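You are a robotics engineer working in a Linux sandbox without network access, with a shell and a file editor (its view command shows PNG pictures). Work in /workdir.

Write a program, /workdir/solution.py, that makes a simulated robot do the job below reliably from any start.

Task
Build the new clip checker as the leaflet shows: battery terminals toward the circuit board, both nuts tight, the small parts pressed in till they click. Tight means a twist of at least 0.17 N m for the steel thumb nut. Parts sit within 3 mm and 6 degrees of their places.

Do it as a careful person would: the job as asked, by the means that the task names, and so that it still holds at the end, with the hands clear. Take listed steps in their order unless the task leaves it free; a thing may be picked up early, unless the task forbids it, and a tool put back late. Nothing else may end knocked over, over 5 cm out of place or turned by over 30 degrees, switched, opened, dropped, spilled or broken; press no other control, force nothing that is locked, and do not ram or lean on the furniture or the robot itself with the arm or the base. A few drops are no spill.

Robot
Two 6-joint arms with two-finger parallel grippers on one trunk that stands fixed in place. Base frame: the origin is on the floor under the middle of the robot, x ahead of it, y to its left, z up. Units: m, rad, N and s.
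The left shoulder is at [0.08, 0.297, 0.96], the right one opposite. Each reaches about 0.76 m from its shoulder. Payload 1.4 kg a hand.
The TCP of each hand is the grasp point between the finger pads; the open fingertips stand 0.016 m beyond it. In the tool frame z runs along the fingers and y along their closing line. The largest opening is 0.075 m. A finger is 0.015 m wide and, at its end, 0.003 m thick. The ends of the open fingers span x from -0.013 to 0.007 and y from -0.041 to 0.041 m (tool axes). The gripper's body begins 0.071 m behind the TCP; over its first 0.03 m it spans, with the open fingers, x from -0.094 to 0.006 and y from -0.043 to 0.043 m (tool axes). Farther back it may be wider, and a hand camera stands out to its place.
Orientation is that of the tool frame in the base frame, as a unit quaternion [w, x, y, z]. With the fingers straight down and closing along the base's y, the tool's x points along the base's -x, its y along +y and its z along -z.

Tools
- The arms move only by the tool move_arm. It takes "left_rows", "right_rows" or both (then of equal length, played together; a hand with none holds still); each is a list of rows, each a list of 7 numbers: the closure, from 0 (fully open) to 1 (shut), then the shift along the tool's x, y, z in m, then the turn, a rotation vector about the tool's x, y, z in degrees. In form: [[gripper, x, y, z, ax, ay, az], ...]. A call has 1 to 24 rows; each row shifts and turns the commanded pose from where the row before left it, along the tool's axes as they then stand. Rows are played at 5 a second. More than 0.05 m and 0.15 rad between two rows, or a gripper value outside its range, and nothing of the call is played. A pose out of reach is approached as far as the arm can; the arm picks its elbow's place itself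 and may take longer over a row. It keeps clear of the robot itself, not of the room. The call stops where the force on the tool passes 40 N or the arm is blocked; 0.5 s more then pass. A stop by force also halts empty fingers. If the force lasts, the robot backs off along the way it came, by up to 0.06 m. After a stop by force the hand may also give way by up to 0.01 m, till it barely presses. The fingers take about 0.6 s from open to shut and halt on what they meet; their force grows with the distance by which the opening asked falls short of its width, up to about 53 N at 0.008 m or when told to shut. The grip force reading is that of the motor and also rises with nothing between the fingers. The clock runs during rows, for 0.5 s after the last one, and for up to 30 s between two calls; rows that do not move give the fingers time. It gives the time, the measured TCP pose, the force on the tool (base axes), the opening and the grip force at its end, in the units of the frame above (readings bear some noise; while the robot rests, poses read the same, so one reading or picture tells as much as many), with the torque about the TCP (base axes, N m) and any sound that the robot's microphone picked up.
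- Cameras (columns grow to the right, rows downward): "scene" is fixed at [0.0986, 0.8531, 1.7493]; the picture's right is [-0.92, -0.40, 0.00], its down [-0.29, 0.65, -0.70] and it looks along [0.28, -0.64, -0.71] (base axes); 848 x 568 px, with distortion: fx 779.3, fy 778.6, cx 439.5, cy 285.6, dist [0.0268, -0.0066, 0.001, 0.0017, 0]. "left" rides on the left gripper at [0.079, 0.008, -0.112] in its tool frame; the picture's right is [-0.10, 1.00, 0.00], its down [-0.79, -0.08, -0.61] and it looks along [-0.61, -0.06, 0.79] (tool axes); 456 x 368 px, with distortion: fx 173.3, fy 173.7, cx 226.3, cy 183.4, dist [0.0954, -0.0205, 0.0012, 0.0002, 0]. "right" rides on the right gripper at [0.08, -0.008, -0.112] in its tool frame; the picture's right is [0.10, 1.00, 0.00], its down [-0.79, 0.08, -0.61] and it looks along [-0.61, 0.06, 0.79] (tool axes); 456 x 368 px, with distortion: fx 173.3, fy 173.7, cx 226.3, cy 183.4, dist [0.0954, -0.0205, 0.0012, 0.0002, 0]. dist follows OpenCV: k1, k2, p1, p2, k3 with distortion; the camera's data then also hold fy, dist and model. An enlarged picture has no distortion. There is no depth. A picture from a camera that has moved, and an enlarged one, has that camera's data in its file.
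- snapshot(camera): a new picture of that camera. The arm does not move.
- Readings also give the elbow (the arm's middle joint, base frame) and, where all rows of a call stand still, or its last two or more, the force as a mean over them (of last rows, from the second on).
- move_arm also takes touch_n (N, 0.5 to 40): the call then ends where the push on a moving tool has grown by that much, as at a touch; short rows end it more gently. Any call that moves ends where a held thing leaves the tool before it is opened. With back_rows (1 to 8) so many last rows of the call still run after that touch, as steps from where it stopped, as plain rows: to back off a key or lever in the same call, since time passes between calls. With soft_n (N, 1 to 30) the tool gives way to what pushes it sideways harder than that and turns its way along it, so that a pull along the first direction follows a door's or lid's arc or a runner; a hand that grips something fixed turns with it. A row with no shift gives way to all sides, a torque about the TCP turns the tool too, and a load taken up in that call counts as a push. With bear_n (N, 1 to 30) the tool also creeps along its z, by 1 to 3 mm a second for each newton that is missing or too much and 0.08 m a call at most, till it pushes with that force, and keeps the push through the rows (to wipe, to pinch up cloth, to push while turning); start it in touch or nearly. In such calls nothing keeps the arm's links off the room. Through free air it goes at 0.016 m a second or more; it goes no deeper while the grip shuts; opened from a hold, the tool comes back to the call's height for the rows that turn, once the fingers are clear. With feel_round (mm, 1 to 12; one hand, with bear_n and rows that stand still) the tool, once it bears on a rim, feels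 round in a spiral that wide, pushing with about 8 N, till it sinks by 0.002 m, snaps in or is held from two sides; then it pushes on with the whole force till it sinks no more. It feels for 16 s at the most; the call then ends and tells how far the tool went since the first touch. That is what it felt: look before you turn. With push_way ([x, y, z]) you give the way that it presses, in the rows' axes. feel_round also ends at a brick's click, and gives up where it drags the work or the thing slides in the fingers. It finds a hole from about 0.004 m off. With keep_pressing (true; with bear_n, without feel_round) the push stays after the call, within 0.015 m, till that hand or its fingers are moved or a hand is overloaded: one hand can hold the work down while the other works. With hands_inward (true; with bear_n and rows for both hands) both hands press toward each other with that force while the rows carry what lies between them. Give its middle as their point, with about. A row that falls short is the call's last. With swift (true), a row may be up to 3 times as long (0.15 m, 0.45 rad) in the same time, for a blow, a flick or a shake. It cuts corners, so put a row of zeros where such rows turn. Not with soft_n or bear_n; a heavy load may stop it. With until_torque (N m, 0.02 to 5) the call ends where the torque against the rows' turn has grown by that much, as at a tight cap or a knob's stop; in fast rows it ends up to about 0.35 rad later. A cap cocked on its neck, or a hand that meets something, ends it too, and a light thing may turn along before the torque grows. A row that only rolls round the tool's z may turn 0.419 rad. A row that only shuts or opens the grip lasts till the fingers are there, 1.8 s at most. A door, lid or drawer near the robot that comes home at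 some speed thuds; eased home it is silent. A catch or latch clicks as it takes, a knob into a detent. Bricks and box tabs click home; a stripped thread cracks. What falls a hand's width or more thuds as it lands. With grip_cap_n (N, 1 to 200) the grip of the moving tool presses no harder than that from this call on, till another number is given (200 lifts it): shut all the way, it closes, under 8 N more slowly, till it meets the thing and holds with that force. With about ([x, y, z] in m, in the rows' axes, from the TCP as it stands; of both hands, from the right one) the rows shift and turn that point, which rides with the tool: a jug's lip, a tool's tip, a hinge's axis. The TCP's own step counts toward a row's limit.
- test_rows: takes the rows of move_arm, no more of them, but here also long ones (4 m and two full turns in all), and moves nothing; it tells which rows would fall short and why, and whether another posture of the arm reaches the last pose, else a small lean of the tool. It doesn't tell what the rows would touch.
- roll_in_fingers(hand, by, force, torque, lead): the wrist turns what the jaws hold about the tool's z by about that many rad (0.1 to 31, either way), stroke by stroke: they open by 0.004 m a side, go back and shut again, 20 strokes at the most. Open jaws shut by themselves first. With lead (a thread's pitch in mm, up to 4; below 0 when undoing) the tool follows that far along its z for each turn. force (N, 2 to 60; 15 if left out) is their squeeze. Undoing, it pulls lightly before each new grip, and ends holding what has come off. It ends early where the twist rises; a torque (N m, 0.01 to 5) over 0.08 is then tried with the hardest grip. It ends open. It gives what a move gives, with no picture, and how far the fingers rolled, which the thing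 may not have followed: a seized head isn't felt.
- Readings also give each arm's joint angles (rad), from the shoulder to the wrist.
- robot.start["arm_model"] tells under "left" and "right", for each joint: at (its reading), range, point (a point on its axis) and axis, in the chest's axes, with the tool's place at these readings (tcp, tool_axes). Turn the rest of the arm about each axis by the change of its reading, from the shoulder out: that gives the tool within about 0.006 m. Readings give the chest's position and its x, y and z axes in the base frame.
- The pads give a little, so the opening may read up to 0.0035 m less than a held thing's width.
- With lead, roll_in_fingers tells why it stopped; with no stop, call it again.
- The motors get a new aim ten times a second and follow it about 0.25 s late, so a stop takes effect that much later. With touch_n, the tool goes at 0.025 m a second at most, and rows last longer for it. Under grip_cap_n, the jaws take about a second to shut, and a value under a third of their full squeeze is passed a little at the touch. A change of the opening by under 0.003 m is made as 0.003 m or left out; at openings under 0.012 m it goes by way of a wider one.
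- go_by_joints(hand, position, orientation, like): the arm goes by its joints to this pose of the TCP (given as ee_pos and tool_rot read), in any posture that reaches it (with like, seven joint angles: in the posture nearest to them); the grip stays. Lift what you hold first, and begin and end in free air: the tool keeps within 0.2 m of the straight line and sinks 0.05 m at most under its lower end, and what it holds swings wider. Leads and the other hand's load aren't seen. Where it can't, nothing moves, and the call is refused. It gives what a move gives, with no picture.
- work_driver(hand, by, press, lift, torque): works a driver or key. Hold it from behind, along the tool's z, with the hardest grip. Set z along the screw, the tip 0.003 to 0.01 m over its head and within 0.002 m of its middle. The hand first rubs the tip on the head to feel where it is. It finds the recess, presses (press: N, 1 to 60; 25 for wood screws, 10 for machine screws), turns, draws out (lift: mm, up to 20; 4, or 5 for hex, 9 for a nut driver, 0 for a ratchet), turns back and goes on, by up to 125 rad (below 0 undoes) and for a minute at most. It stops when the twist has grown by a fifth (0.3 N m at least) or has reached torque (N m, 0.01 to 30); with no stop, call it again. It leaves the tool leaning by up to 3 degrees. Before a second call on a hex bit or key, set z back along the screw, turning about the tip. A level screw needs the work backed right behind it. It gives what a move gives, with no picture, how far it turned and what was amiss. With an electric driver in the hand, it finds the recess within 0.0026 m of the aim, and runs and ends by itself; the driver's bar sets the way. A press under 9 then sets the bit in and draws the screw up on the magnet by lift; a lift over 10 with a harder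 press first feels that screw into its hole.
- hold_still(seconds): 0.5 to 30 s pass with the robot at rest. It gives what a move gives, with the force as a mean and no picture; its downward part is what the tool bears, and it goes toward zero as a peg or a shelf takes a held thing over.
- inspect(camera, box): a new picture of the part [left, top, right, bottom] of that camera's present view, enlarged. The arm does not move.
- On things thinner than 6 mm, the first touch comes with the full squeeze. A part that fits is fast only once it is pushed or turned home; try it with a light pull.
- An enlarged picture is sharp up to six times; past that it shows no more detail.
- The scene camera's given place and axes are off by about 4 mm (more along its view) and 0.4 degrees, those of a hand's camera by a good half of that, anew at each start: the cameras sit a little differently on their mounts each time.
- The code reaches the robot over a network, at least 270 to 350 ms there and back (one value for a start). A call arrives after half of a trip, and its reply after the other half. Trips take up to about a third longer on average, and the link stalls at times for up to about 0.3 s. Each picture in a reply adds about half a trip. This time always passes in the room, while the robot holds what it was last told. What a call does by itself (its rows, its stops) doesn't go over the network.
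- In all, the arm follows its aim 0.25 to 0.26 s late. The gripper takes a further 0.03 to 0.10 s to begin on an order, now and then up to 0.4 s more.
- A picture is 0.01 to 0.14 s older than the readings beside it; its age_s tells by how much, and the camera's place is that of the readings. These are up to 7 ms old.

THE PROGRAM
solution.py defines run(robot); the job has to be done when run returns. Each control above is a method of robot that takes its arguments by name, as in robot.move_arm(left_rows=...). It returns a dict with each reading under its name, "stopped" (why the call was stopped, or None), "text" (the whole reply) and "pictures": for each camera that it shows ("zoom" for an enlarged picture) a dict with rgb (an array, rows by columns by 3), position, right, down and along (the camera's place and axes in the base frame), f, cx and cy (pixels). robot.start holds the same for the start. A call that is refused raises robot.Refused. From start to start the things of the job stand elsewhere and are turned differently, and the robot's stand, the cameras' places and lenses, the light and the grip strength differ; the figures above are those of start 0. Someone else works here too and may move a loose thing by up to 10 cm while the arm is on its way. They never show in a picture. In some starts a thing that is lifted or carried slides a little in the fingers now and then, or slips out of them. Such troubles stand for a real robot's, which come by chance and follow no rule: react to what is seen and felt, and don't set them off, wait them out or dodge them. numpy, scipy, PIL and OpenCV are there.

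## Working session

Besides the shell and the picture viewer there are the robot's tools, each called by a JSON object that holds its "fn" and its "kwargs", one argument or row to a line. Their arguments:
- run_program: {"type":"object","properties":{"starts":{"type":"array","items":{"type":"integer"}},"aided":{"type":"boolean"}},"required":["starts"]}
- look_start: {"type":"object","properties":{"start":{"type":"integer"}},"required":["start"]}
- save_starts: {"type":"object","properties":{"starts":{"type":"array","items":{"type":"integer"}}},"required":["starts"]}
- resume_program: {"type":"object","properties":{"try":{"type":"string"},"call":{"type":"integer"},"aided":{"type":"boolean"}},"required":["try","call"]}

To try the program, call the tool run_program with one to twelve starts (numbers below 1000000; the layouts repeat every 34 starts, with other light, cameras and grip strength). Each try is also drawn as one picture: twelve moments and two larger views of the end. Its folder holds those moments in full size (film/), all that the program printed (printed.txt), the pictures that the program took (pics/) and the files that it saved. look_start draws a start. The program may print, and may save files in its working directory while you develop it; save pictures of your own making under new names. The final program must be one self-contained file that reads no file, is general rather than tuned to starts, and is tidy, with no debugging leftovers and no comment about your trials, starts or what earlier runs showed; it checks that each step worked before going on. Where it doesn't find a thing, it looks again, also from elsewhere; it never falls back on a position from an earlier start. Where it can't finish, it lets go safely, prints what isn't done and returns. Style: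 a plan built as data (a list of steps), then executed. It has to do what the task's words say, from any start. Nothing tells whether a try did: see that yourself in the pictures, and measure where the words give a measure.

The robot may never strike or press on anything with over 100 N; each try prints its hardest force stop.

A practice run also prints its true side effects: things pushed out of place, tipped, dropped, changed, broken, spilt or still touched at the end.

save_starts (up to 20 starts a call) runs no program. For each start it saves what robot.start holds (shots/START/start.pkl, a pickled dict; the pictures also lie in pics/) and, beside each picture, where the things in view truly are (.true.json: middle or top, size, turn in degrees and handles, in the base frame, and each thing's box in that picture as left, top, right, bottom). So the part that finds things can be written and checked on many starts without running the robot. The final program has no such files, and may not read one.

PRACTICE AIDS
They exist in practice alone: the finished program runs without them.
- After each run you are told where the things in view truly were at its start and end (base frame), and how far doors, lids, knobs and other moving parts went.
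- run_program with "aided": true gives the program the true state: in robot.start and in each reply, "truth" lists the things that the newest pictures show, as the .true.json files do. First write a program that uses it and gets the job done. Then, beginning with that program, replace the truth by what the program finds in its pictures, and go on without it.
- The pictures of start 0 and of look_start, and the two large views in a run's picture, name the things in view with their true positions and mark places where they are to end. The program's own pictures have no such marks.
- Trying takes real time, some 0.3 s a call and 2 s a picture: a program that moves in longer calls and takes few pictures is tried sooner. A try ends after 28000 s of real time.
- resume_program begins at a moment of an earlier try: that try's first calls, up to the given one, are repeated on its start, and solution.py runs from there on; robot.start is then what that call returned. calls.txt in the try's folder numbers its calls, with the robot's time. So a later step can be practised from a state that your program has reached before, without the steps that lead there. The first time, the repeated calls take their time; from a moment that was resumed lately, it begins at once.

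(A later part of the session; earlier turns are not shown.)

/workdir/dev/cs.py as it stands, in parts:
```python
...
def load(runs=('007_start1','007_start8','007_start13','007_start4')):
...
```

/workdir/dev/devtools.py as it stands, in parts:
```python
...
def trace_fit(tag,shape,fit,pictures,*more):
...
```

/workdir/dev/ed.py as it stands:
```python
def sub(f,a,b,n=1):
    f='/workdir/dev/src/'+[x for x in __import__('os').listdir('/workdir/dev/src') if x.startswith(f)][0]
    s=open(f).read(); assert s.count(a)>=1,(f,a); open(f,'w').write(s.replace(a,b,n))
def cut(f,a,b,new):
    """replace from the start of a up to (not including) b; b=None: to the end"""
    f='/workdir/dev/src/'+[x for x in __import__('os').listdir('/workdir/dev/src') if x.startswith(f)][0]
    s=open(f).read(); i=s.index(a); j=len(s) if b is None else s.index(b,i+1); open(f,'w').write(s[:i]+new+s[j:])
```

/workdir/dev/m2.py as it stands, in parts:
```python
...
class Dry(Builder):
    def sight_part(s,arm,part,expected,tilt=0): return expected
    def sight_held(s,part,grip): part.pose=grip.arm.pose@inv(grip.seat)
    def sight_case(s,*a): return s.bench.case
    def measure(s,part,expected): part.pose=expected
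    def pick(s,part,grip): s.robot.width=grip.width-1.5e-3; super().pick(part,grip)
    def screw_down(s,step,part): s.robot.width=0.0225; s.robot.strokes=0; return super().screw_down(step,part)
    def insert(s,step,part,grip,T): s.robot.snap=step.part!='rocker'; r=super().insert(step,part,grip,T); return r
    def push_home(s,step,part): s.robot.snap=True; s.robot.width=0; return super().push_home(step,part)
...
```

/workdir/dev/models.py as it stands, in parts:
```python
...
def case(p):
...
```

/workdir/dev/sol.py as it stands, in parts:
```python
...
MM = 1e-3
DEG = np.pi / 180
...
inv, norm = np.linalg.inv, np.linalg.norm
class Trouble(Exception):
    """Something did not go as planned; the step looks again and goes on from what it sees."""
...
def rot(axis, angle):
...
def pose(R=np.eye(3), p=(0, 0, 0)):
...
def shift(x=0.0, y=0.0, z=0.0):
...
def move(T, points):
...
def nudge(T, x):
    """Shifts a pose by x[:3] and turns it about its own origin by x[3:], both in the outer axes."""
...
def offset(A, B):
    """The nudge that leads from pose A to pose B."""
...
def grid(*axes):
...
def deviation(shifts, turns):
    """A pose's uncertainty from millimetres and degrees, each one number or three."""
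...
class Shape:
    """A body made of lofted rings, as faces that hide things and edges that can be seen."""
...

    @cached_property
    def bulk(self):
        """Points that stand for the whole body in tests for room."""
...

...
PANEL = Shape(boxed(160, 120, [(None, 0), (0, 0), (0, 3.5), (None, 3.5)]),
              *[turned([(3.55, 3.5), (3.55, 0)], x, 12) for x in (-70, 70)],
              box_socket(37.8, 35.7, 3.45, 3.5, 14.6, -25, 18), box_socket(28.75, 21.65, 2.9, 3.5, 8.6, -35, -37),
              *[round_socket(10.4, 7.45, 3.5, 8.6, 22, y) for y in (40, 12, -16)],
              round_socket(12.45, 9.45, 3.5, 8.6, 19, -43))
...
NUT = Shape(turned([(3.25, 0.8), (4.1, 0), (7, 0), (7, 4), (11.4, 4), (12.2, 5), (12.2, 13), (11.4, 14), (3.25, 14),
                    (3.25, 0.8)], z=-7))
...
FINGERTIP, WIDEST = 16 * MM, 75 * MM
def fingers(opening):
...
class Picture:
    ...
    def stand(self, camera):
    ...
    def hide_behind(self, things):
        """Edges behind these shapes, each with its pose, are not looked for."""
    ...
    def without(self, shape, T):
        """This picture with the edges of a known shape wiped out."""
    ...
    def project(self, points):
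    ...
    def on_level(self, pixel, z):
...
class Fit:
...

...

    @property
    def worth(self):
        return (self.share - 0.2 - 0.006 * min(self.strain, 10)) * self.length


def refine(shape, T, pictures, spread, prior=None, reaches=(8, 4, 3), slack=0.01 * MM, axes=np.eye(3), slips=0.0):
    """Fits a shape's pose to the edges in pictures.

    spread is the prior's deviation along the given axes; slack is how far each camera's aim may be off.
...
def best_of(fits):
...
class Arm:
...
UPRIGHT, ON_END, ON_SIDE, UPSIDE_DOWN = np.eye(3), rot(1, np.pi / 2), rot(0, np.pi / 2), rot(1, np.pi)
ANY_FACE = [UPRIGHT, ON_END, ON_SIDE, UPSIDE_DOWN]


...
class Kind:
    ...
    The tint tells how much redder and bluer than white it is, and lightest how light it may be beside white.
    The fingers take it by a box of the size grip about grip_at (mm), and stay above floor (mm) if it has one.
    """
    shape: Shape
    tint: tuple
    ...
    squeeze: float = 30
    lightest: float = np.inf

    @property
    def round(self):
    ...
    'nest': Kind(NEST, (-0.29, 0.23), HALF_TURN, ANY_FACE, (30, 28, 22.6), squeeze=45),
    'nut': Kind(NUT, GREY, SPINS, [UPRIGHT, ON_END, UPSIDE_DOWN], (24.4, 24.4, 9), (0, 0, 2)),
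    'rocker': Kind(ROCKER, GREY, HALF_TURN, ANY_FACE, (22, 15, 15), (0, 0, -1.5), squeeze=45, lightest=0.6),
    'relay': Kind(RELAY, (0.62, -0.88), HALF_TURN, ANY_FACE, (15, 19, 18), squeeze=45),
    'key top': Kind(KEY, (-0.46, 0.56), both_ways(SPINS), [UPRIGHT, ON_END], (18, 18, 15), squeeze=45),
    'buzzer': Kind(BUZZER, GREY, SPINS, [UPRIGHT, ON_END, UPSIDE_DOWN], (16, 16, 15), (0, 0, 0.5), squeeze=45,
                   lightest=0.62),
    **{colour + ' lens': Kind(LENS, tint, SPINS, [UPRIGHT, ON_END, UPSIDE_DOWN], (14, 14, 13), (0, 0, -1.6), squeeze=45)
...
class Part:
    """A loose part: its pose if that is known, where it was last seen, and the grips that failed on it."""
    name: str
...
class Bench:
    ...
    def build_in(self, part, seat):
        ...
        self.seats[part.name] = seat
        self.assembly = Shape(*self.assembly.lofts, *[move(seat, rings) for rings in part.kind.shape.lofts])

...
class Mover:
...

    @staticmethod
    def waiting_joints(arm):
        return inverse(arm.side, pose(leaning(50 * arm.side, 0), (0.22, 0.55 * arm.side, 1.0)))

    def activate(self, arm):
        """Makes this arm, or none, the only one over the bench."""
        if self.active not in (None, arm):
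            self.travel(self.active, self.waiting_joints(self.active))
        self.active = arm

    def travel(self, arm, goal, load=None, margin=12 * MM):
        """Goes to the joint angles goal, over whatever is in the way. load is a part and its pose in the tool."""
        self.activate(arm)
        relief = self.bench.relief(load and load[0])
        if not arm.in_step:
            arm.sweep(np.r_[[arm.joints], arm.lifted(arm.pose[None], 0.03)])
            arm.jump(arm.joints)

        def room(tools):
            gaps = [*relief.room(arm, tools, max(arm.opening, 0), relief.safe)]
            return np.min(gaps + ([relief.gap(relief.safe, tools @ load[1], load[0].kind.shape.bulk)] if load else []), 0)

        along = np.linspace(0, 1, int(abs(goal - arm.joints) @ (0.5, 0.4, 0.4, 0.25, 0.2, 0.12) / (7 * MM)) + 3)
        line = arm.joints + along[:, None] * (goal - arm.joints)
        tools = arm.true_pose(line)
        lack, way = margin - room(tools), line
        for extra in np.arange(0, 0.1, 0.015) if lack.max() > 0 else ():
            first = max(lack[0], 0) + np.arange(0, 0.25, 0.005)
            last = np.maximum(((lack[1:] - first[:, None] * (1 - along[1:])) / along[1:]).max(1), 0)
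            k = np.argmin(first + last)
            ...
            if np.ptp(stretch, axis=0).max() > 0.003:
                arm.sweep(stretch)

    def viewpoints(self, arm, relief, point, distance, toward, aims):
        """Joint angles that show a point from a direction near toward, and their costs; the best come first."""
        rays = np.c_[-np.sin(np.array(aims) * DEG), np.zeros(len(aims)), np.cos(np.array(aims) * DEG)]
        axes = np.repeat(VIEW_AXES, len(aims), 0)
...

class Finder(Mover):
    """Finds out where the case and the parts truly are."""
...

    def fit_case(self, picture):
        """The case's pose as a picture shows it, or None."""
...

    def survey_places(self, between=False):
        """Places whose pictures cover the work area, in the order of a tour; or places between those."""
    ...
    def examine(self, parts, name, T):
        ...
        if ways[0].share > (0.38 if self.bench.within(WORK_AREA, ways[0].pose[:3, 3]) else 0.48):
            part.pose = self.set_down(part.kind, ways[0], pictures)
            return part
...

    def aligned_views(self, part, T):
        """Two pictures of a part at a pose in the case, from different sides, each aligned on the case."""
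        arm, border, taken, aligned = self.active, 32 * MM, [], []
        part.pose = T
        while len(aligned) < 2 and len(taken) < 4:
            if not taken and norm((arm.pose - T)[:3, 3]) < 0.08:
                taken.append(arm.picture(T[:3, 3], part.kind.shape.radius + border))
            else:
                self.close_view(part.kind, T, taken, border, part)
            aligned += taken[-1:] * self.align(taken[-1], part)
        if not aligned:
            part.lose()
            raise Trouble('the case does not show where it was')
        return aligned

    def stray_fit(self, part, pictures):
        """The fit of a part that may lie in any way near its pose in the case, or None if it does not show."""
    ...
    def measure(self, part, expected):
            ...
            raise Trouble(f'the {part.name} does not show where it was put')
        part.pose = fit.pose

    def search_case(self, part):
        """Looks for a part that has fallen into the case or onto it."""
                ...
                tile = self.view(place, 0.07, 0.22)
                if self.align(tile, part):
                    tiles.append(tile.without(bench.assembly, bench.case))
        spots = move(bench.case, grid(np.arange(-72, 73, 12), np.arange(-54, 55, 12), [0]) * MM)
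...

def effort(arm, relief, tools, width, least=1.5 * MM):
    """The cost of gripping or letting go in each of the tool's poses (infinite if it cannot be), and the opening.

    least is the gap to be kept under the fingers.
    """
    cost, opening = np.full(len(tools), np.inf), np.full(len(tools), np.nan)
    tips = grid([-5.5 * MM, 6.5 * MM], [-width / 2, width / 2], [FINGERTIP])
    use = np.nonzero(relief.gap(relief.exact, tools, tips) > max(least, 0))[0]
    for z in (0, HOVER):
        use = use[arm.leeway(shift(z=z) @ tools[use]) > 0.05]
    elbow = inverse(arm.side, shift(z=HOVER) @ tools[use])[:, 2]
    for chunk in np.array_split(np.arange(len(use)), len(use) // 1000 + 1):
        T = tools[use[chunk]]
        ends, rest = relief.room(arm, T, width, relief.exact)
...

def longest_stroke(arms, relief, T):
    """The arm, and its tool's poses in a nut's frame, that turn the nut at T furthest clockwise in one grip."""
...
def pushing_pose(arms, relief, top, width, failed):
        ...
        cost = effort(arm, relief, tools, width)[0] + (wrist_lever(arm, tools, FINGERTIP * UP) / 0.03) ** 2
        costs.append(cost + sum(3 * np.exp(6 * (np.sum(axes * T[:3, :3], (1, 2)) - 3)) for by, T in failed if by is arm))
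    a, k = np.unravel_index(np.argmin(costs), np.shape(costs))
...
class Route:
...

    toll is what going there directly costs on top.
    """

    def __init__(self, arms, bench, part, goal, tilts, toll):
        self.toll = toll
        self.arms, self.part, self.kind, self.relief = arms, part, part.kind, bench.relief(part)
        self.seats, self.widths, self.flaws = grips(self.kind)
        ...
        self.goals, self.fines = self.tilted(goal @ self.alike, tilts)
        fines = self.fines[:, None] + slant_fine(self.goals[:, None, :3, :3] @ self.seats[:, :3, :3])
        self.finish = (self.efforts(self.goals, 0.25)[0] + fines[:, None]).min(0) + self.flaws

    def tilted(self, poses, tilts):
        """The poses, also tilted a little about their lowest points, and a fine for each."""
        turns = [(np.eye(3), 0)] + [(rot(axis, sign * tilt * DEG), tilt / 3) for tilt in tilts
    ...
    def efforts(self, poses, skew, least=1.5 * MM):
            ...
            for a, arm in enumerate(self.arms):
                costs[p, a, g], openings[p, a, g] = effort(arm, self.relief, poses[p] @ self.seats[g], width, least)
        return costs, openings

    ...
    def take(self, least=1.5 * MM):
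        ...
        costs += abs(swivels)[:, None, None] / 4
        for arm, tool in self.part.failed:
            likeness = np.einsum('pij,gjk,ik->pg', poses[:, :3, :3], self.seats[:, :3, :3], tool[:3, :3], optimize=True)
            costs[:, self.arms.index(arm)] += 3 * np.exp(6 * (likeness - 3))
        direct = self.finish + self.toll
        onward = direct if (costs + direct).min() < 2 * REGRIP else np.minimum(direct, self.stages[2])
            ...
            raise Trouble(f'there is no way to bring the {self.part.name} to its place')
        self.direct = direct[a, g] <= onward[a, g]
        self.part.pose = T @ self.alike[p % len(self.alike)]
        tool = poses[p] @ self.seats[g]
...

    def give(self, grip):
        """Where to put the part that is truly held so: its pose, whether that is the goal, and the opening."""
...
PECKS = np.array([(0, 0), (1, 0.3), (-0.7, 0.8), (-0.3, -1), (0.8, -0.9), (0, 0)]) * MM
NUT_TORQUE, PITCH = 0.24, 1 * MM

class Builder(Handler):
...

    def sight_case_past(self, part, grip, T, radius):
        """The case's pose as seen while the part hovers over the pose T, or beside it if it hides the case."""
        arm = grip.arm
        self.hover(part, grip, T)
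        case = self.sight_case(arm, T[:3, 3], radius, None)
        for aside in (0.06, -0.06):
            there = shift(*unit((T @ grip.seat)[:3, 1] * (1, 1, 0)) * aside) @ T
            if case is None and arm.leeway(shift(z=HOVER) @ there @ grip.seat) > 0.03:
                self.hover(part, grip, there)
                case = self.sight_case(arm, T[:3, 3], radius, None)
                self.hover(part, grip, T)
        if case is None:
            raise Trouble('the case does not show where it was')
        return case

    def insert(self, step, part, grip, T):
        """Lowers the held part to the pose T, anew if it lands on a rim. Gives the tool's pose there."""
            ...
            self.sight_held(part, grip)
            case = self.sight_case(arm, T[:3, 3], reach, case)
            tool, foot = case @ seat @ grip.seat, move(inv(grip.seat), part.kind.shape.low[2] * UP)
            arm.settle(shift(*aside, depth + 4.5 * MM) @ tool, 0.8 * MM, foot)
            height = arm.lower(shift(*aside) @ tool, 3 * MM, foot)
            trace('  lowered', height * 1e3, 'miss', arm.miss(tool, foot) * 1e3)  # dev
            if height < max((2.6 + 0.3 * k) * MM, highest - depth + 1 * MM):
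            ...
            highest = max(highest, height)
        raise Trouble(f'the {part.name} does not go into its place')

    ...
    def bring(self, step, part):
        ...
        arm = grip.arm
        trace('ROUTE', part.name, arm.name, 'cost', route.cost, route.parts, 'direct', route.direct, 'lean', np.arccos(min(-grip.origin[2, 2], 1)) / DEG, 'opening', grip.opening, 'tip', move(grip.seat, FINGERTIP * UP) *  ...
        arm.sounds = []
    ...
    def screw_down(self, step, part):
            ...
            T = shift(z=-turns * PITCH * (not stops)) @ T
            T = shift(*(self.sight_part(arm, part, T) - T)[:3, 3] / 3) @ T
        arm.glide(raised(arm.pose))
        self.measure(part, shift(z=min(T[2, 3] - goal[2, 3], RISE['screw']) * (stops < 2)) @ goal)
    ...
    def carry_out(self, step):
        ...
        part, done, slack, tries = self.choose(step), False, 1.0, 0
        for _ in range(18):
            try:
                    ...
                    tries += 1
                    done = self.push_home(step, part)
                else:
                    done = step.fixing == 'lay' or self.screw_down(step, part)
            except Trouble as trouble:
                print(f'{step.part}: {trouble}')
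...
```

```bash
cd /workdir/dev; cp -r src src_032; python3 - <<'E'
from ed import *
# 1: reversible key
sub('e_','''    The fingers take it by a box of the size grip about grip_at (mm), and stay above floor (mm) if it has one.
''','''    The fingers take it by a box of the size grip about grip_at (mm), and stay above floor (mm) if it has one.
    A deceptive part looks the same upside down, but fits only the right way up.
''')
sub('e_','''    lightest: float = np.inf
''','''    lightest: float = np.inf
    deceptive: bool = False
''')
sub('e_','''ANY_FACE = [UPRIGHT, ON_END, ON_SIDE, UPSIDE_DOWN]
''','''ANY_FACE, ROUND_FACES = [UPRIGHT, ON_END, ON_SIDE, UPSIDE_DOWN], [UPRIGHT, ON_END, UPSIDE_DOWN]
''')
sub('e_',"SPINS, [UPRIGHT, ON_END, UPSIDE_DOWN],","SPINS, ROUND_FACES,",3)
sub('e_',"both_ways(SPINS), [UPRIGHT, ON_END], (18, 18, 15), squeeze=45)","SPINS, ROUND_FACES, (18, 18, 15), squeeze=45, deceptive=True)")
sub('e_','''(0, 0, 0.5), squeeze=45,
                   lightest=0.62),''','''(0, 0, 0.5), squeeze=45, lightest=0.62),''')
cut('e_','''    """A loose part: its pose''','''    @property
    def kind''','''    """A loose part: its pose if that is known, where it last was and its top pointed, and the grips that failed."""
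    name: str
    pose: np.ndarray = None
    last: np.ndarray = None
    top: tuple = (0, 0, 1)
    failed: list = field(default_factory=list)

    def lose(self):
        if self.pose is not None:
            self.pose, self.last, self.top = None, self.pose[:3, 3], self.pose[:3, 2]

    def see(self, T):
        """Takes on a pose from pictures. They do not tell a deceptive part's ends apart, so these stay as they were."""
        top = self.top if self.pose is None else self.pose[:3, 2]
        self.pose = T @ pose(UPSIDE_DOWN) if self.kind.deceptive and T[:3, 2] @ top < 0 else T

''')
sub('g_',"part.pose = self.set_down(part.kind, ways[0], pictures)","part.see(self.set_down(part.kind, ways[0], pictures))")
sub('g_',"        part.pose = T\n        while len(aligned)","        part.see(T)\n        while len(aligned)")
sub('g_',"        part.pose = fit.pose\n\n    def search_case","        part.see(fit.pose)\n\n    def search_case")
sub('g_',"                    part.pose = fit.pose\n                    return","                    part.see(fit.pose)\n                    return")
sub('j_','''                    done = self.push_home(step, part)
''','''                    done = self.push_home(step, part)
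                    if part.kind.deceptive and not done and (tries > 2 or self.sits(step, part, -0.7 * MM)):
                        part.pose = part.pose @ pose(UPSIDE_DOWN)
''')
sub('j_',"for _ in range(18):","for _ in range(22):")

# 2, 3: case fits
sub('b_','''    @cached_property
    def bulk''','''    def joined(self, other, T):
        """This body and another one, which stands at T in its frame, as one."""
        return Shape(*self.lofts, *[move(T, rings) for rings in other.lofts])

    @cached_property
    def bulk''')
sub('e_',"Shape(*self.assembly.lofts, *[move(seat, rings) for rings in part.kind.shape.lofts])","self.assembly.joined(part.kind.shape, seat)")
cut('g_','    def fit_case(','    def survey_places','''    @staticmethod
    def fit_case(picture, shape, case):
        """The fit of the case to a picture, or None. The less of it shows, the nearer it has to be to the given pose."""
        spread = deviation((4, 4, 2), 0.6)
        fit = refine(shape, case, [picture], spread)
        if fit.length > PLAIN_VIEW:
            guesses = shift(z=np.arange(-8, 9, 4) * MM) @ case
            fit = best_of([fit, locate(shape, guesses, [picture], 14 * MM, spread, 3, prior=case)])
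        fit = polish(shape, fit, [picture], spread, deviation(0.8, 0.25), 4, case)
        trace_fit('case', shape, fit, [picture], 'moved', offset(case, fit.pose) / deviation(1, 1))  # dev
        return fit if fit.share > 0.3 and fit.length > 250 + 20 * fit.strain else None

    def align(self, picture, part):
        """Corrects the camera of a picture just taken by where it shows the case. Tells whether it could.

        A part that covers the case is taken as a piece of it.
        """
        bench, hand, tool = self.bench, fingers(self.active.opening), self.active.pose
        shape, screens = bench.assembly, bench.things()[1:]
        if part.pose is not None and part.kind.shape is PANEL:
            shape, screens = shape.joined(PANEL, inv(bench.case) @ part.pose), bench.things(part)[1:]
        picture.hide_behind(screens + [(hand, tool)])
        fit = self.fit_case(picture, shape, bench.case)
        correction = np.eye(4) if fit is None else bench.case @ inv(fit.pose)
        picture.stand(correction @ picture.camera)
        picture.hide_behind(bench.things(part) + [(hand, correction @ tool)])
        return fit is not None

''')
sub('g_','''class Finder(Mover):''','''# So many millimetres of its edges make a plain view of the case.
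PLAIN_VIEW = 550


class Finder(Mover):''')
cut('g_','''    def aligned_views''','''    def stray_fit''','''    def aligned_views(self, part, T):
        """Pictures of a part at a pose in the case, from different sides, and aligned on the case where that shows."""
        arm, border, taken, aligned = self.active, 32 * MM, [], []
        part.see(T)
        while len(aligned) < 2 and len(taken) < 4:
            if not taken and norm((arm.pose - T)[:3, 3]) < 0.08:
                taken.append(arm.picture(T[:3, 3], part.kind.shape.radius + border))
            else:
                self.close_view(part.kind, T, taken, border, part)
            aligned += taken[-1:] * self.align(taken[-1], part)
        return aligned or taken[-2:]

''')
sub('g_','''                if self.align(tile, part):
                    tiles.append(tile.without(bench.assembly, bench.case))''','''                self.align(tile, part)
                tiles.append(tile.without(bench.assembly, bench.case))''')
cut('i_','    def sight_part(','    def sight_held','''    def spot_part(self, arm, part, expected):
        """Where this arm sees a part that should lie about at the expected pose, or None.

        One picture tells a small part's distance poorly, so its height is taken mostly as expected.
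        """
        shape = part.kind.shape
        picture = self.picture(arm, expected[:3, 3], shape.radius + 12 * MM, self.bench.things(part))
        spread = deviation((5, 5, 3), (1.5, 1.5, 3))
        guesses = [nudge(expected, np.r_[0, 0, z * MM, 0, 0, yaw * DEG]) for z, yaw in grid([-4, 0, 4], [-3, 0, 3])]
        fit = locate(shape, guesses, [picture], 14 * MM, spread, 4)
        prior = pose(expected[:3, :3], fit.pose[:3, 3])
        fit = polish(shape, fit, [picture], spread, deviation(0.6, 0.03 / shape.radius), 5, prior)
        trace_fit('sight ' + part.name, shape, fit, [picture], 'moved', offset(expected, fit.pose) / deviation(1, 1))  # dev
        if fit.share < 0.4 or norm((fit.pose - expected)[:3, 3]) > 25 * MM:
            return None
        trust = 1 if shape.radius > 0.02 or shape is NUT else 0.4
        height = expected[2, 3] + trust * (fit.pose - expected)[2, 3]
        return pose(fit.pose[:3, :3], picture.on_level(picture.project(fit.pose[:3, 3]), height))

    def sight_part(self, arm, part, expected):
        seen = self.spot_part(arm, part, expected)
        if seen is None:
            part.lose()
            raise Trouble(f'the {part.name} is not where it was')
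        return seen

''')
cut('i_','    def sight_case(','    def pick(','''    def spot_case(self, arm, point, radius, case, held=None):
        """The fit of the case as this arm sees it round a point, past the part that it holds; or None."""
        picture = self.picture(arm, point, radius, self.bench.things()[1:])
        if held is not None:
            picture = picture.without(held.kind.shape, held.pose)
        return self.fit_case(picture, self.bench.assembly, case)

    def sight_case(self, arm, point, radius, case, held=None):
        """The case's pose as this arm sees it; the expected one if it does not show."""
        fit = self.spot_case(arm, point, radius, case, held)
        return case if fit is None else fit.pose

''')
cut('j_','    def sight_case_past','    def insert','''    def sight_case_past(self, part, grip, T, radius):
        """The case's pose as seen while the part hovers over the pose T, or beside it if it hides the case."""
        arm, fits = grip.arm, []
        ahead = rot(2, np.arctan2(*(T @ grip.seat)[1::-1, 0]))
        for aside in ASIDES @ ahead.T:
            there = shift(*aside) @ T
            if not aside.any() or arm.leeway(shift(z=HOVER) @ there @ grip.seat) > 0.03:
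                self.hover(part, grip, there)
                fits += filter(None, [self.spot_case(arm, T[:3, 3], radius, self.bench.case, part)])
            if fits and fits[-1].length > PLAIN_VIEW:
                break
        if aside.any():
            self.hover(part, grip, T)
        return best_of(fits).pose if fits else self.bench.case

''')
sub('j_','''NUT_TORQUE, PITCH''','''ASIDES = np.array([(0, 0, 0), (0, 60, 0), (0, -60, 0), (-60, 0, 0), (60, 0, 30), (-40, 80, 30), (-40, -80, 30)]) * MM
NUT_TORQUE, PITCH''')
sub('j_',"case = self.sight_case(arm, T[:3, 3], reach, case)","case = self.sight_case(arm, T[:3, 3], reach, case, part)")
# 5
sub('j_','''            height = arm.lower(shift(*aside) @ tool, 3 * MM, foot)
''','''            if norm(arm.miss(shift(*aside) @ tool, foot)[:2]) > 3 * MM:
                break
            height = arm.lower(shift(*aside) @ tool, 3 * MM, foot)
''')
sub('j_','''        raise Trouble(f'the {part.name} does not go into its place')''','''        part.failed.append((arm, T @ grip.seat))
        raise Trouble(f'the {part.name} does not go into its place')''')
sub('j_','''            T = shift(*(self.sight_part(arm, part, T) - T)[:3, 3] / 3) @ T
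''','''            seen = self.spot_part(arm, part, T)
            if seen is not None and norm((seen - T)[:3, 3]) < 8 * MM:
                T = shift(*(seen - T)[:3, 3] / 3) @ T
''')
# 4
sub('f_','''                arm.sweep(stretch)
''','''                arm.sweep(stretch)
        if arm.astray:
            arm.in_step = False
            arm.jump(goal)
''')
sub('d_','''    @property
    def holding''','''    @property
    def astray(self):
        """Whether the arm is farther from where it was ordered than friction explains."""
        miss = offset(*forward(self.side, np.array([self.ordered, self.joints])))
        return norm(miss[:3]) > 8 * MM or norm(miss[3:]) > 3 * DEG

    @property
    def holding''')
# 5, 6
cut('h_','def effort(','    for chunk in','''def effort(arm, relief, tools, width, least=1.5 * MM):
    """The cost of gripping or letting go in each of the tool's poses (infinite if it cannot be), and the opening.

    least is the gap to be kept under the fingers; with a smaller one, the joints may get nearer their limits too.
    """
    cost, opening = np.full(len(tools), np.inf), np.full(len(tools), np.nan)
    tips = grid([-5.5 * MM, 6.5 * MM], [-width / 2, width / 2], [FINGERTIP])
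    use = np.nonzero(relief.gap(relief.exact, tools, tips) > max(least, 0))[0]
    for z in (0, HOVER):
        use = use[arm.leeway(shift(z=z) @ tools[use]) > np.interp(least, (0.5 * MM, 1.5 * MM), (0.015, 0.05))]
    hovers = shift(z=HOVER) @ tools[use]
    elbow = np.minimum(inverse(arm.side, hovers), arm.rough_joints(hovers))[:, 2]
''')
cut('h_','''        fines = self.fines[:, None] + slant_fine(self.goals[:, None''','''    def tilted''','''        fines = self.fines[:, None] + slant_fine(self.goals[:, None, :3, :3] @ self.seats[:, :3, :3])
        endings = self.efforts(self.goals, 0.25)[0] + fines[:, None]
        self.finish, self.best_goals = endings.min(0) + self.flaws, endings.argmin(0)

''')
sub('h_','''                costs[p, a, g], openings[p, a, g] = effort(arm, self.relief, poses[p] @ self.seats[g], width, least)
''','''                tools = poses[p] @ self.seats[g]
                costs[p, a, g], openings[p, a, g] = effort(arm, self.relief, tools, width, least)
                costs[p, a, g] += failure_fine(arm, tools, self.part.failed)
''')
cut('h_','''        for arm, tool in self.part.failed:''','''        direct = self.finish''','')
sub('h_','''def longest_stroke''','''def failure_fine(arm, tools, failed):
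    """The cost of poses of the tool that are like those in which this arm has failed."""
    return sum(3 * np.exp(6 * (np.sum(tools[:, :3, :3] * T[:3, :3], (1, 2)) - 3))
               * (norm((tools - T)[:, :2, 3], axis=1) < 0.05) for by, T in failed if by is arm)


def longest_stroke''')
sub('h_',"costs.append(cost + sum(3 * np.exp(6 * (np.sum(axes * T[:3, :3], (1, 2)) - 3)) for by, T in failed if by is arm))","costs.append(cost + failure_fine(arm, tools, failed))")
sub('h_','''        self.direct = direct[a, g] <= onward[a, g]
''','''        self.aim = self.goals[self.best_goals[a, g]] @ self.seats[g] if direct[a, g] <= onward[a, g] else None
''')
sub('h_','''    toll is what going there directly costs on top.
''','''    toll is what going there directly costs on top. If the part is to go directly, aim is the tool's pose at its goal.
''')
sub('h_',"        self.toll = toll\n","        self.toll, self.aim = toll, None\n")
cut('h_','    def give(',None,'''    def best_put(self, grip, poses, fines):
        """Of some poses for the held part, the best one's cost, that pose, and the opening for letting go there."""
        tools = poses @ grip.seat
        use = np.nonzero((tools[:, 2, 2] < -0.5) & (abs(tools[:, 2, 1]) < 0.3))[0]
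        fines = fines[use] + failure_fine(grip.arm, tools[use], self.part.failed)
        for least in (1.5 * MM, 0.5 * MM):
            costs, openings = effort(grip.arm, self.relief, tools[use], grip.width, least)
            if np.isfinite(costs).any():
                k = np.argmin(costs + fines)
                return (costs + fines)[k], poses[use[k]], openings[k]
        return np.inf, None, None

    def give(self, grip):
        """Where to put the part that is truly held so: its pose, whether that is the goal, and the opening."""
        cost, T, opening = self.best_put(grip, self.goals, self.fines + slant_fine(self.goals @ grip.seat))
        if cost + self.toll < (REGRIP if self.aim is None else np.inf):
            return T, True, opening
        if self.aim is not None:
            self.part.failed.append((grip.arm, self.aim))
        stages, values, _ = self.stages
        poses, fines = self.tilted((stages[:, None] @ self.alike).reshape(-1, 4, 4), (6, 12))
        fines = fines + np.repeat(np.minimum(values, 100), len(poses) // max(len(stages), 1))
        cost, T, opening = self.best_put(grip, poses, fines)
        if np.isinf(cost):
            raise Trouble(f'there is no room to put the {self.part.name} down')
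        return T, False, opening
''')
sub('j_',"'direct', route.direct,","'direct', route.aim is not None,")
E
sed -i 's/def sight_part(s,arm,part,expected,tilt=0): return expected/def spot_part(s,arm,part,expected): return expected/; s/def sight_case(s,\*a): return s.bench.case/def spot_case(s,*a): return Fit(s.bench.case,.5,1000,0,0)/' m2.py
python3 build.py x_build.py; (python3 m2.py 19 13 6 > /tmp/m/a.txt 2>&1 &) ; python3 m2.py 17 12 4; cat /tmp/m/a.txt
cd /workdir/dev; python3 - <<'E'
from sv import *
O=[]
for run in ['032_start6','032_start8','032_start19','032_start12','032_start13','032_start17']:
    n=1
    while os.path.exists(f'/workdir/runs/{run}/seen/{n}.pkl'):
        d=pickle.load(open(f'/workdir/runs/{run}/seen/{n}.pkl','rb')); side=1 if d['arm']=='left' else -1
        o=offset(forward(side,d['ordered']),forward(side,d['joints'])); O.append((norm(o[:3])*1e3,norm(o[3:])/DEG)); n+=1
O=np.array(O); print(len(O),np.percentile(O,[50,75,90,93,95,97,99],axis=0))
E
```

```text
2129 lines
17 batter 127r 1s | ballas 189r 1s | circui 163r 0s | buzzer 199r 1s | relay 281r 16s | panel 141r 0s | nut 384r 2s | nut FAIL lost nut | key to 299r 7s | rocker 147r 0s | nest 140r 1s | red le 321r 6s | green  460r 9s | orange 357r 6s
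12 batter 117r 0s | ballas 133r 9s | circui 160r 0s | buzzer 144r 1s | relay 132r 0s | panel 349r 5s | nut 590r 2s | nut 383r 1s | key to 123r 1s | rocker 125r 0s | nest 110r 0s | red le 426r 10s | green  288r 5s | orange 298r 5s
4 batter 141r 1s | ballas 164r 1s | circui 123r 0s | buzzer 163r 1s | relay 142r 0s | panel 130r 0s | nut 350r 2s | nut 384r 2s | key to 186r 1s | rocker 319r 16s | nest 165r 0s | red le 264r 6s | green  575r 19s | orange 423r 11s
19 batter 351r 16s | ballas 166r 9s | circui 167r 0s | buzzer 140r 1s | relay 212r 1s | panel 168r 0s | nut 330r 2s | nut 415r 1s | key to 152r 1s | rocker 338r 13s | nest 167r 1s | red le 276r 5s | green  470r 9s | orange 310r 5s
13 batter 129r 1s | ballas 138r 1s | circui 179r 0s | buzzer 173r 2s | relay 496r 34s | panel 117r 0s | nut 383r 2s | nut 329r 2s | key to 180r 1s | rocker 126r 0s | nest 133r 0s | red le 455r 11s | green  431r 11s | orange 357r 6s
1790 [[ 3.44  0.5 ]
 [ 5.04  0.68]
 [ 7.98  0.93]
 [10.14  1.03]
 [11.91  1.26]
 [14.56  1.45]
 [17.45  2.1 ]]
```

```bash
cd /workdir/dev; grep -n "TROUBLE\|ROUTE nut\|give\|lowered\|STROKE" /tmp/m/log17.txt | head -40 | cut -c1-220; diff -rq src src_032; grep -n "astray" src/*
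```

```text
13:[0s c0]   give True [480.66  63.14 763.62] tilt 4.0 lean 20.38 opening 0.062 q [0.73 1.1  0.92 0.74 1.74 0.73]
32:[0s c0]   lowered -1.9885 miss [-0.   -0.   -1.99]
52:[0s c0]   give True [532.09  65.26 762.67] tilt 4.0 lean 10.7628 opening 0.046 q [ 0.5   1.06  0.99  0.86  1.43 -1.06]
71:[0s c0]   lowered -1.93 miss [-0.01  0.   -1.93]
90:[0s c0]   give True [507.31  -1.   759.7 ] tilt 0.0 lean 20.0 opening 0.0308 q [0.65 1.07 0.95 0.77 1.76 0.63]
117:[0s c0]   lowered -1.9583 miss [-0.   -0.   -1.96]
136:[0s c0]   give True [493.36 -15.14 771.2 ] tilt 0.0 lean 10.0 opening 0.032 q [0.52 1.08 0.97 0.97 1.39 1.83]
155:[0s c0]   lowered -1.4367 miss [-0.01  0.   -1.44]
173:[0s c0]   give False [376.   56.  757.2] tilt 90.0 lean 0.0 opening 0.035 q [0.6  0.75 1.65 0.66 1.56 0.94]
197:[0s c0]   give True [528.45 -14.79 772.2 ] tilt 0.0 lean 45.0 opening 0.035 q [ 0.45  0.99  1.23  0.43  0.86 -0.97]
216:[0s c0]   lowered -1.4702 miss [-0.01  0.   -1.47]
235:[0s c0]   give True [507.    30.   790.84] tilt 3.0 lean 13.0 opening 0.0538 q [0.51 1.01 0.94 0.9  1.67 0.5 ]
269:[0s c0]   lowered -1.3568 miss [-0.    0.   -1.36]
273:[0s c0] ROUTE nut left cost 1.8138 [0.7  1.11 0.   0.  ] direct True lean 0.0015 opening 0.0404 tip [ 2.5  0.  -5. ]
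288:[0s c0]   give True [518.29 100.12 804.4 ] tilt 0.0 lean 0.0 opening 0.0404 q [0.34 0.9  1.17 1.   1.56 1.91]
311:[0s c0]   lowered -1.5856 miss [-0.    0.   -1.59]
315:[0s c0] STROKE left 152.0 lean 15.0
356:[0s c0]   give False [376.  152.  758.7] tilt 90.0 lean 0.0 opening 0.034 q [ 0.49  0.65  1.83  0.58  1.55 -0.22]
382:[0s c0]   give True [464.19  10.57 801.2 ] tilt 0.0 lean 40.0 opening 0.034 q [ 0.96  0.9   1.47  0.61  2.24 -1.69]
402:[0s c0]   lowered -1.3124 miss [-0.    0.01 -1.31]
421:[0s c0]   give True [469.65  64.62 801.7 ] tilt 0.0 lean 28.0 opening 0.031 q [ 0.44  0.7   1.54  0.6   1.11 -1.07]
440:[0s c0]   lowered -1.3327 miss [-0.01  0.   -1.33]
457:[0s c0]   give True [524.75  55.18 804.  ] tilt 0.0 lean 20.0 opening 0.044 q [0.31 0.89 1.25 0.82 1.22 1.9 ]
484:[0s c0]   lowered -1.4123 miss [-0.    0.   -1.41]
501:[0s c0]   give False [ 400.  -136.   758.7] tilt 0.0 lean 50.0 opening 0.03 q [ 0.65  0.43  2.59 -0.69  2.05  0.48]
531:[0s c0]   give True [491.22   7.84 801.7 ] tilt 0.0 lean 10.0 opening 0.03 q [ 0.77  1.02  0.99  1.03  1.72 -1.84]
549:[0s c0]   lowered -1.4393 miss [-0.   -0.   -1.44]
569:[0s c0]   give False [376.  -16.  756.7] tilt 90.0 lean 0.0 opening 0.03 q [ 0.9   0.78  1.59  0.69  1.55 -1.9 ]
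593:[0s c0]   give False [392.  192.  758.7] tilt 0.0 lean 50.0 opening 0.03 q [ 0.48  0.37  2.77 -0.9   1.91  0.32]
622:[0s c0]   give True [519.22   8.12 801.7 ] tilt 0.0 lean 10.0 opening 0.03 q [ 0.71  1.06  0.9   1.04  1.72 -1.91]
641:[0s c0]   lowered -1.4571 miss [-0.    0.   -1.46]
659:[0s c0]   give False [393.81 192.48 759.77] tilt 12.0 lean 50.0 opening 0.03 q [1.13 1.03 1.27 0.12 2.19 0.68]
686:[0s c0]   give True [547.22   8.41 801.7 ] tilt 0.0 lean 28.0 opening 0.03 q [0.56 0.93 1.14 0.49 1.57 0.04]
704:[0s c0]   lowered -1.5043 miss [-0.   0.  -1.5]
Files src/b_shapes.py and src_032/b_shapes.py differ
Files src/d_arm.py and src_032/d_arm.py differ
Files src/e_bench.py and src_032/e_bench.py differ
Files src/f_moving.py and src_032/f_moving.py differ
Files src/g_finding.py and src_032/g_finding.py differ
Files src/h_grips.py and src_032/h_grips.py differ
Files src/i_handling.py and src_032/i_handling.py differ
Files src/j_building.py and src_032/j_building.py differ
src/d_arm.py:136:    def astray(self):
src/f_moving.py:59:        if arm.astray:
```

```bash
cd /workdir/dev; python3 - <<'E'
from sv import *
for run in ['032_start6','032_start8','032_start19','032_start12','032_start13','032_start17']:
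    n=1; O=[]
    while os.path.exists(f'/workdir/runs/{run}/seen/{n}.pkl'):
        d=pickle.load(open(f'/workdir/runs/{run}/seen/{n}.pkl','rb')); side=1 if d['arm']=='left' else -1
        o=offset(forward(side,d['ordered']),forward(side,d['joints'])); O.append(np.r_[o[:3]*1e3,norm(o[:3])*1e3,norm(o[3:])/DEG]); n+=1
    O=np.array(O); print(run,len(O),'norm pct',np.percentile(O[:,3],[50,75,90,95,99]).round(1),'z mean sd',O[:,2].mean().round(1),O[:,2].std().round(1),'n>8',(O[:,3]>8).sum(),'runs of >8:',''.join('#' if x>8 else '.' for x in O[::3,3]))
E
```

```text
032_start6 307 norm pct [ 3.8  5.   6.9  8.3 11.3] z mean sd -0.4 4.0 n>8 18 runs of >8: .............................##.#.....#.....#..........................................................
032_start8 270 norm pct [2.9 4.  5.4 6.6 7.8] z mean sd -0.5 2.8 n>8 2 runs of >8: ...............................................................................#..........
032_start19 315 norm pct [ 3.5  5.   7.1  9.8 12.7] z mean sd -1.0 3.9 n>8 25 runs of >8: ................................#...#.....#.#..#......................##......#.................#........
032_start12 167 norm pct [ 3.2  4.3  5.6  6.2 13.3] z mean sd -1.1 3.4 n>8 3 runs of >8: ........................................................
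032_start13 278 norm pct [2.9 3.9 5.4 5.8 7.2] z mean sd -0.9 3.1 n>8 2 runs of >8: .............................................................................................
032_start17 453 norm pct [ 4.7  8.8 15.2 16.7 18.2] z mean sd 1.9 7.3 n>8 129 runs of >8: .................................##..##.##.#.#....########....#..#########.###......##.#....#######...##...........#...................................
```

```bash
cd /workdir/dev; cat sv.py; python3 -c "
import pickle; print([(n,T is None) for n,T in pickle.load(open('/workdir/dry/17.pkl','rb'))['parts'] if n=='nut'])"; for r in 6 8 19 13 17; do grep -h -B3 "measure panel" ../runs/032_start$r/log.txt | cut -c1-200; done; grep -n "held panel" -A1 ../runs/032_start12/log.txt | cut -c1-190 | head -30
```

```text
"""survey data helpers"""
import pickle,glob,sys,time,os
os.environ.setdefault('OMP_NUM_THREADS','1'); os.environ.setdefault('OPENBLAS_NUM_THREADS','1')
os.makedirs('/tmp/m',exist_ok=True); os.chdir('/tmp/m'); sys.path.insert(0,'/workdir/dev')
from sol import *
import tr
from cs import sheet
NAMES={'ballast block':'ballast','block battery':'battery','circuit board':'circuit board','checker panel':'panel','plug-in relay':'relay','buzzer':'buzzer','test nest':'nest','rocker unit':'rocker','test key top':'key top','orange lamp lens':'orange lens','green lamp lens':'green lens','red lamp lens':'red lens','steel thumb nut':'nut'}
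RUNS={int(r.split('start')[1]):r for r in sorted(glob.glob('/workdir/runs/01[01]_start*')) if os.path.exists(r+'/survey.pkl')}
def seen(run,n,white=None):
    d=pickle.load(open(f'{run}/seen/{n}.pkl','rb')); p=Picture(d['rgb'],d['f'],d['centre'],d['camera'],white[d['arm']] if white else d['white']); p.number=n; p.arm=d['arm']; p.tool=d['tool']; p.opening=d['opening']
    p.hand=(fingers(d['opening']),d['tool'])
    return p
def truth(st,case):
    M=case@inv(pose(rot(2,-np.pi/2),[*tr.case_xy(tr.things(st)),MAT]))
    return [(NAMES[t['name']],move(M,np.array(t['centre'],float)),t) for t in tr.parts(st)]
def survey(st):
    S=pickle.load(open(RUNS[st]+'/survey.pkl','rb'))
    return S,[seen(RUNS[st],n,S['white']) for n in range(S['first'],S['last']+1)],truth(st,S['case'])
[('nut', True), ('nut', False)]
[1448s c740]   TEXT ['stops so far: 1'] None
[1449s c741]   TEXT ['stops so far: 1'] None
[1449s c742] fit96 case pics [147] share 0.46 len 1617 at [558.6  73.8 758.1] tilt 0.5 moved [ 2.08  0.93  8.42 -0.38 -0.34 -0.19]
[1449s c742] fit97 measure panel pics [146, 147] share 0.51 len 2336 at [557.6  73.4 783.9] tilt 1.3 off [-0.59  1.12 -3.82 -1.26  0.12  0.14]
[1114s c535]   lowered -0.0758 miss [ 0.8  -0.09 -0.08]
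[1120s c539] fit73 case pics [128] share 0.42 len 1316 at [465.3 127.9 756.6] tilt 0.9 moved [ 0.47  3.5   6.94  0.86  0.19 -0.03]
[1127s c542] fit74 case pics [129] share 0.65 len 472 at [464.2 124.3 750. ] tilt 0.3 moved [-0.59 -0.09  0.26  0.08  0.27 -0.52]
[1127s c542] fit75 measure panel pics [128, 129] share 0.46 len 2085 at [466.5 125.4 784.9] tilt 1.9 off [-1.09  1.67 -2.83  1.31  1.32  0.85]
[1883s c906]   lowered 0.3763 miss [0.25 0.01 0.38]
[1889s c910] fit134 case pics [185] share 0.40 len 1724 at [515.1  30.7 754.2] tilt 0.3 moved [-0.33 -2.21  4.53 -0.13  0.3  -0.19]
[1898s c913] fit135 case pics [186] share 0.42 len 1417 at [515.8  32.3 754.6] tilt 0.4 moved [ 0.4  -0.6   4.93 -0.04 -0.44 -0.18]
[1898s c913] fit136 measure panel pics [185, 186] share 0.53 len 1950 at [515.7  32.5 783.3] tilt 0.3 off [ 0.34  0.33 -4.42  0.09  0.25  0.06]
[1274s c605]   lowered 0.064 miss [0.23 0.03 0.06]
[1280s c609] fit88 case pics [144] share 0.70 len 579 at [408.3  89.7 751. ] tilt 0.7 moved [1.13 1.55 1.28 0.68 0.24 0.13]
[1287s c612] fit89 case pics [145] share 0.71 len 496 at [408.1  88.3 749.2] tilt 1.4 moved [ 1.    0.14 -0.54  1.37 -0.03 -0.22]
[1287s c612] fit90 measure panel pics [144, 145] share 0.58 len 2308 at [406.9  88.  788.6] tilt 1.1 off [ 0.17 -0.25  0.89  0.28 -1.08  0.04]
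[3275s c1697]   TEXT ['stops so far: 3, the hardest at 40 N'] None
[3277s c1698]   TEXT ['stops so far: 3, the hardest at 40 N'] None
[3277s c1699] fit249 case pics [313] share 0.47 len 1406 at [507.   30.2 760.7] tilt 0.4 moved [ 3.81  2.57 11.05 -0.38  0.04  0.27]
[3277s c1699] fit250 measure panel pics [312, 313] share 0.48 len 1985 at [504.   27.6 782.2] tilt 1.3 off [ 0.07  0.85 -5.51  0.49 -1.22 -0.45]
245:[1172s c536] fit75 held panel pics [126] share 0.63 len 2004 at [575.8 140.4 777.5] tilt 1.8 moved [-0.09  0.02  0.49  0.14 -0.16  0.29] opening 0.035
246-[1172s c536]   give False [ 336.  -248.   749.7] tilt 0.0 lean 39.8381 opening 0.0517 q [1.13 1.23 0.84 0.41 1.61 0.08]
247:[1182s c540] fit76 held panel pics [127] share 0.67 len 2093 at [ 335.2 -244.   782. ] tilt 0.7 moved [-0.13 -0.01  0.06 -0.01 -0.06  0.01] opening 0.035
248-[1187s c542]     lower [-0.41 -0.1   6.66] lag 6.3511 F [ 0.6 -0.8  2. ]
--
255:[1228s c559] fit79 held panel pics [130] share 0.53 len 1890 at [ 333.8 -243.6  784.3] tilt 1.0 moved [-0.56 -0.19  0.92  0.46 -1.03  0.16] opening 0.035
256-[1228s c559]   give True [511.72 -68.46 787.7 ] tilt 0.0 lean 21.0306 opening 0.0517 q [0.33 0.97 1.17 0.86 1.25 2.  ]
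257:[1244s c564] fit80 held panel pics [131] share 0.50 len 1884 at [512.8 -68.  822.4] tilt 0.7 moved [ 0.1   0.04  0.01 -0.08 -0.05 -0.1 ] opening 0.035
258-[1244s c565] fit81 case pics [132] share 0.83 len 101 at [511.7 -63.1 750.4] tilt 0.1 moved [ 0.02  5.31  0.69 -0.06  0.01 -0.07]
--
281:[1336s c608] fit84 held panel pics [137] share 0.60 len 2060 at [ 336.7 -242.7  783.6] tilt 1.0 moved [-0.23 -0.03 -0.07 -0.15 -0.15  0.17] opening 0.035
282-[1336s c608]   give True [511.72 -68.46 790.84] tilt 3.0 lean 20.0915 opening 0.0517 q [ 0.49  1.01  0.95  0.95  1.31 -1.  ]
283:[1350s c613] fit85 held panel pics [138] share 0.58 len 2068 at [513.  -70.3 823. ] tilt 2.5 moved [ 0.02 -0.01  0.01 -0.02  0.   -0.01] opening 0.035
284-[1350s c614] fit86 case pics [139] share 0.00 len 0 at [511.7 -68.5 749.7] tilt 0.0 moved [0. 0. 0. 0. 0. 0.]
285:[1356s c616] fit87 held panel pics [140] share 0.56 len 2062 at [452.8 -69.  820.7] tilt 1.8 moved [ 0.02 -0.01 -0.02 -0.01  0.   -0.  ] opening 0.035
286-[1356s c617] fit88 case pics [141] share 0.56 len 1141 at [511.7 -65.8 750.1] tilt 0.1 moved [ 0.    2.61  0.38  0.04 -0.14  0.06]
287:[1362s c619] fit89 held panel pics [142] share 0.57 len 2065 at [512.6 -66.2 825.2] tilt 2.7 moved [-0.02  0.01  0.02 -0.01 -0.03 -0.01] opening 0.035
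288:[1365s c621] fit90 held panel pics [143] share 0.58 len 2060 at [512.  -66.2 810.7] tilt 2.7 moved [ 0.03 -0.   -0.03  0.02  0.01  0.  ] opening 0.035
289-[1365s c622] fit91 case pics [144] share 0.57 len 428 at [535.7 -68.1 759.9] tilt 0.4 moved [23.97  0.36 10.18  0.28  0.27 -0.28]
--
308:[1395s c646] fit92 held panel pics [145] share 0.57 len 2060 at [536.3 -68.4 818.8] tilt 2.0 moved [-0.05  0.04  0.14 -0.18 -0.07 -0.01] opening 0.035
309-[1395s c647] fit93 case pics [146] share 0.84 len 223 at [511.  -68.5 750.3] tilt 0.1 moved [-0.75  0.    0.59 -0.06  0.   -0.07]
--
330:[1429s c674] fit94 held panel pics [147] share 0.58 len 2051 at [538.1 -67.6 821.8] tilt 2.5 moved [-0.02 -0.04 -0.01 -0.02 -0.02 -0.  ] opening 0.035
331-[1429s c675] fit95 case pics [148] share 0.84 len 223 at [511.1 -68.5 750.2] tilt 0.0 moved [-0.61  0.    0.47 -0.03  0.   -0.04]
--
351:[1462s c701] fit96 held panel pics [149] share 0.57 len 2057 at [536.8 -67.3 820.9] tilt 2.2 moved [-0.02  0.01  0.07 -0.04 -0.18  0.  ] opening 0.035
352-[1462s c702] fit97 case pics [150] share 0.00 len 0 at [511.7 -68.5 749.7] tilt 0.0 moved [0. 0. 0. 0. 0. 0.]
```

```bash
cd /workdir/dev; cat > t60.py <<'E'
from sv import *
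for st,pics in ((6,(146,147)),(8,(128,129)),(19,(185,186)),(13,(144,145)),(17,(312,313))):
    run=f'/workdir/runs/032_start{st}'; S=pickle.load(open(run+'/state/5.pkl','rb'))
    F=Builder.__new__(Builder); b=F.bench=Bench([Part(n,T) for n,T in S['parts']]); b.case=S['case']; b.assembly=Shape(*S['lofts']); b.seats=S['seats']
    part=F.choose(PLAN[5]); goal=part.pose=b.case@F.place_of(PLAN[5]); P=[]
    for n in pics:
        p=seen(run,n); F.active=type('A',(),dict(opening=p.opening,pose=p.tool)); before=p.camera
        open('log.txt','w'); ok=F.align(p,part); P.append(p); print(st,ok,open('log.txt').read().strip()[:170])
    F.aligned_views=lambda *a:P; open('log.txt','w'); F.measure(part,goal); print('   ',open('log.txt').read().strip()[:170],F.sits(PLAN[5],part,0))
E
python3 t60.py
```

```text
6 True [0s c0] fit1 case pics [146] share 0.60 len 3492 at [556.8  72.8 749.9] tilt 0.2 moved [0.34 0.01 0.16 0.15 0.01 0.21]
6 True [0s c0] fit2 case pics [147] share 0.63 len 3501 at [555.8  70.4 749.7] tilt 0.2 moved [-0.66 -2.43 -0.02  0.17 -0.04 -0.23]
    [0s c0] fit3 measure panel pics [146, 147] share 0.63 len 2606 at [556.4  72.9 787.8] tilt 0.2 off [-0.03 -0.11  0.07 -0.12 -0.13 -0.05] True
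8 True [0s c0] fit4 case pics [128] share 0.58 len 2998 at [466.3 126.3 749.6] tilt 0.4 moved [ 1.47  1.99 -0.09  0.28 -0.28 -0.05]
8 True [0s c0] fit5 case pics [129] share 0.59 len 3543 at [465.2 124.  750.3] tilt 0.3 moved [ 0.44 -0.4   0.63  0.1   0.28 -0.31]
    [0s c0] fit6 measure panel pics [128, 129] share 0.59 len 2350 at [464.8 124.4 788. ] tilt 0.2 off [-0.09  0.01  0.25 -0.07 -0.23 -0.03] True
19 True [0s c0] fit7 case pics [185] share 0.52 len 3844 at [516.1  30.3 750.2] tilt 0.1 moved [ 0.68 -2.53  0.5  -0.07 -0.1  -0.24]
19 True [0s c0] fit8 case pics [186] share 0.56 len 3305 at [515.4  31.7 749.6] tilt 0.1 moved [ 0.05 -1.22 -0.08 -0.01  0.05 -0.18]
    [0s c0] fit9 measure panel pics [185, 186] share 0.56 len 2624 at [515.2  33.  787.9] tilt 0.2 off [-0.07 -0.15  0.15  0.19 -0.07  0.04] True
13 True [0s c0] fit10 case pics [144] share 0.60 len 3035 at [407.8  89.2 750.3] tilt 0.1 moved [ 0.62  1.06  0.57 -0.02  0.11  0.11]
13 True [0s c0] fit11 case pics [145] share 0.59 len 3621 at [407.3  87.5 751.5] tilt 0.3 moved [ 0.18 -0.7   1.82  0.19  0.25 -0.15]
    [0s c0] fit12 measure panel pics [144, 145] share 0.61 len 2308 at [407.1  88.1 787.9] tilt 0.5 off [ 0.11 -0.01  0.22 -0.08 -0.46 -0.05] True
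17 True [0s c0] fit13 case pics [312] share 0.58 len 3708 at [502.3  27.7 748.9] tilt 0.4 moved [-0.88  0.04 -0.82 -0.27  0.31  0.13]
17 True [0s c0] fit14 case pics [313] share 0.62 len 2815 at [504.1  27.  749.9] tilt 0.6 moved [ 0.94 -0.73  0.18 -0.5  -0.34  0.41]
    [0s c0] fit15 measure panel pics [312, 313] share 0.62 len 2552 at [503.1  27.7 787.8] tilt 0.2 off [-0.06 -0.05  0.13  0.19  0.03  0.06] True
```

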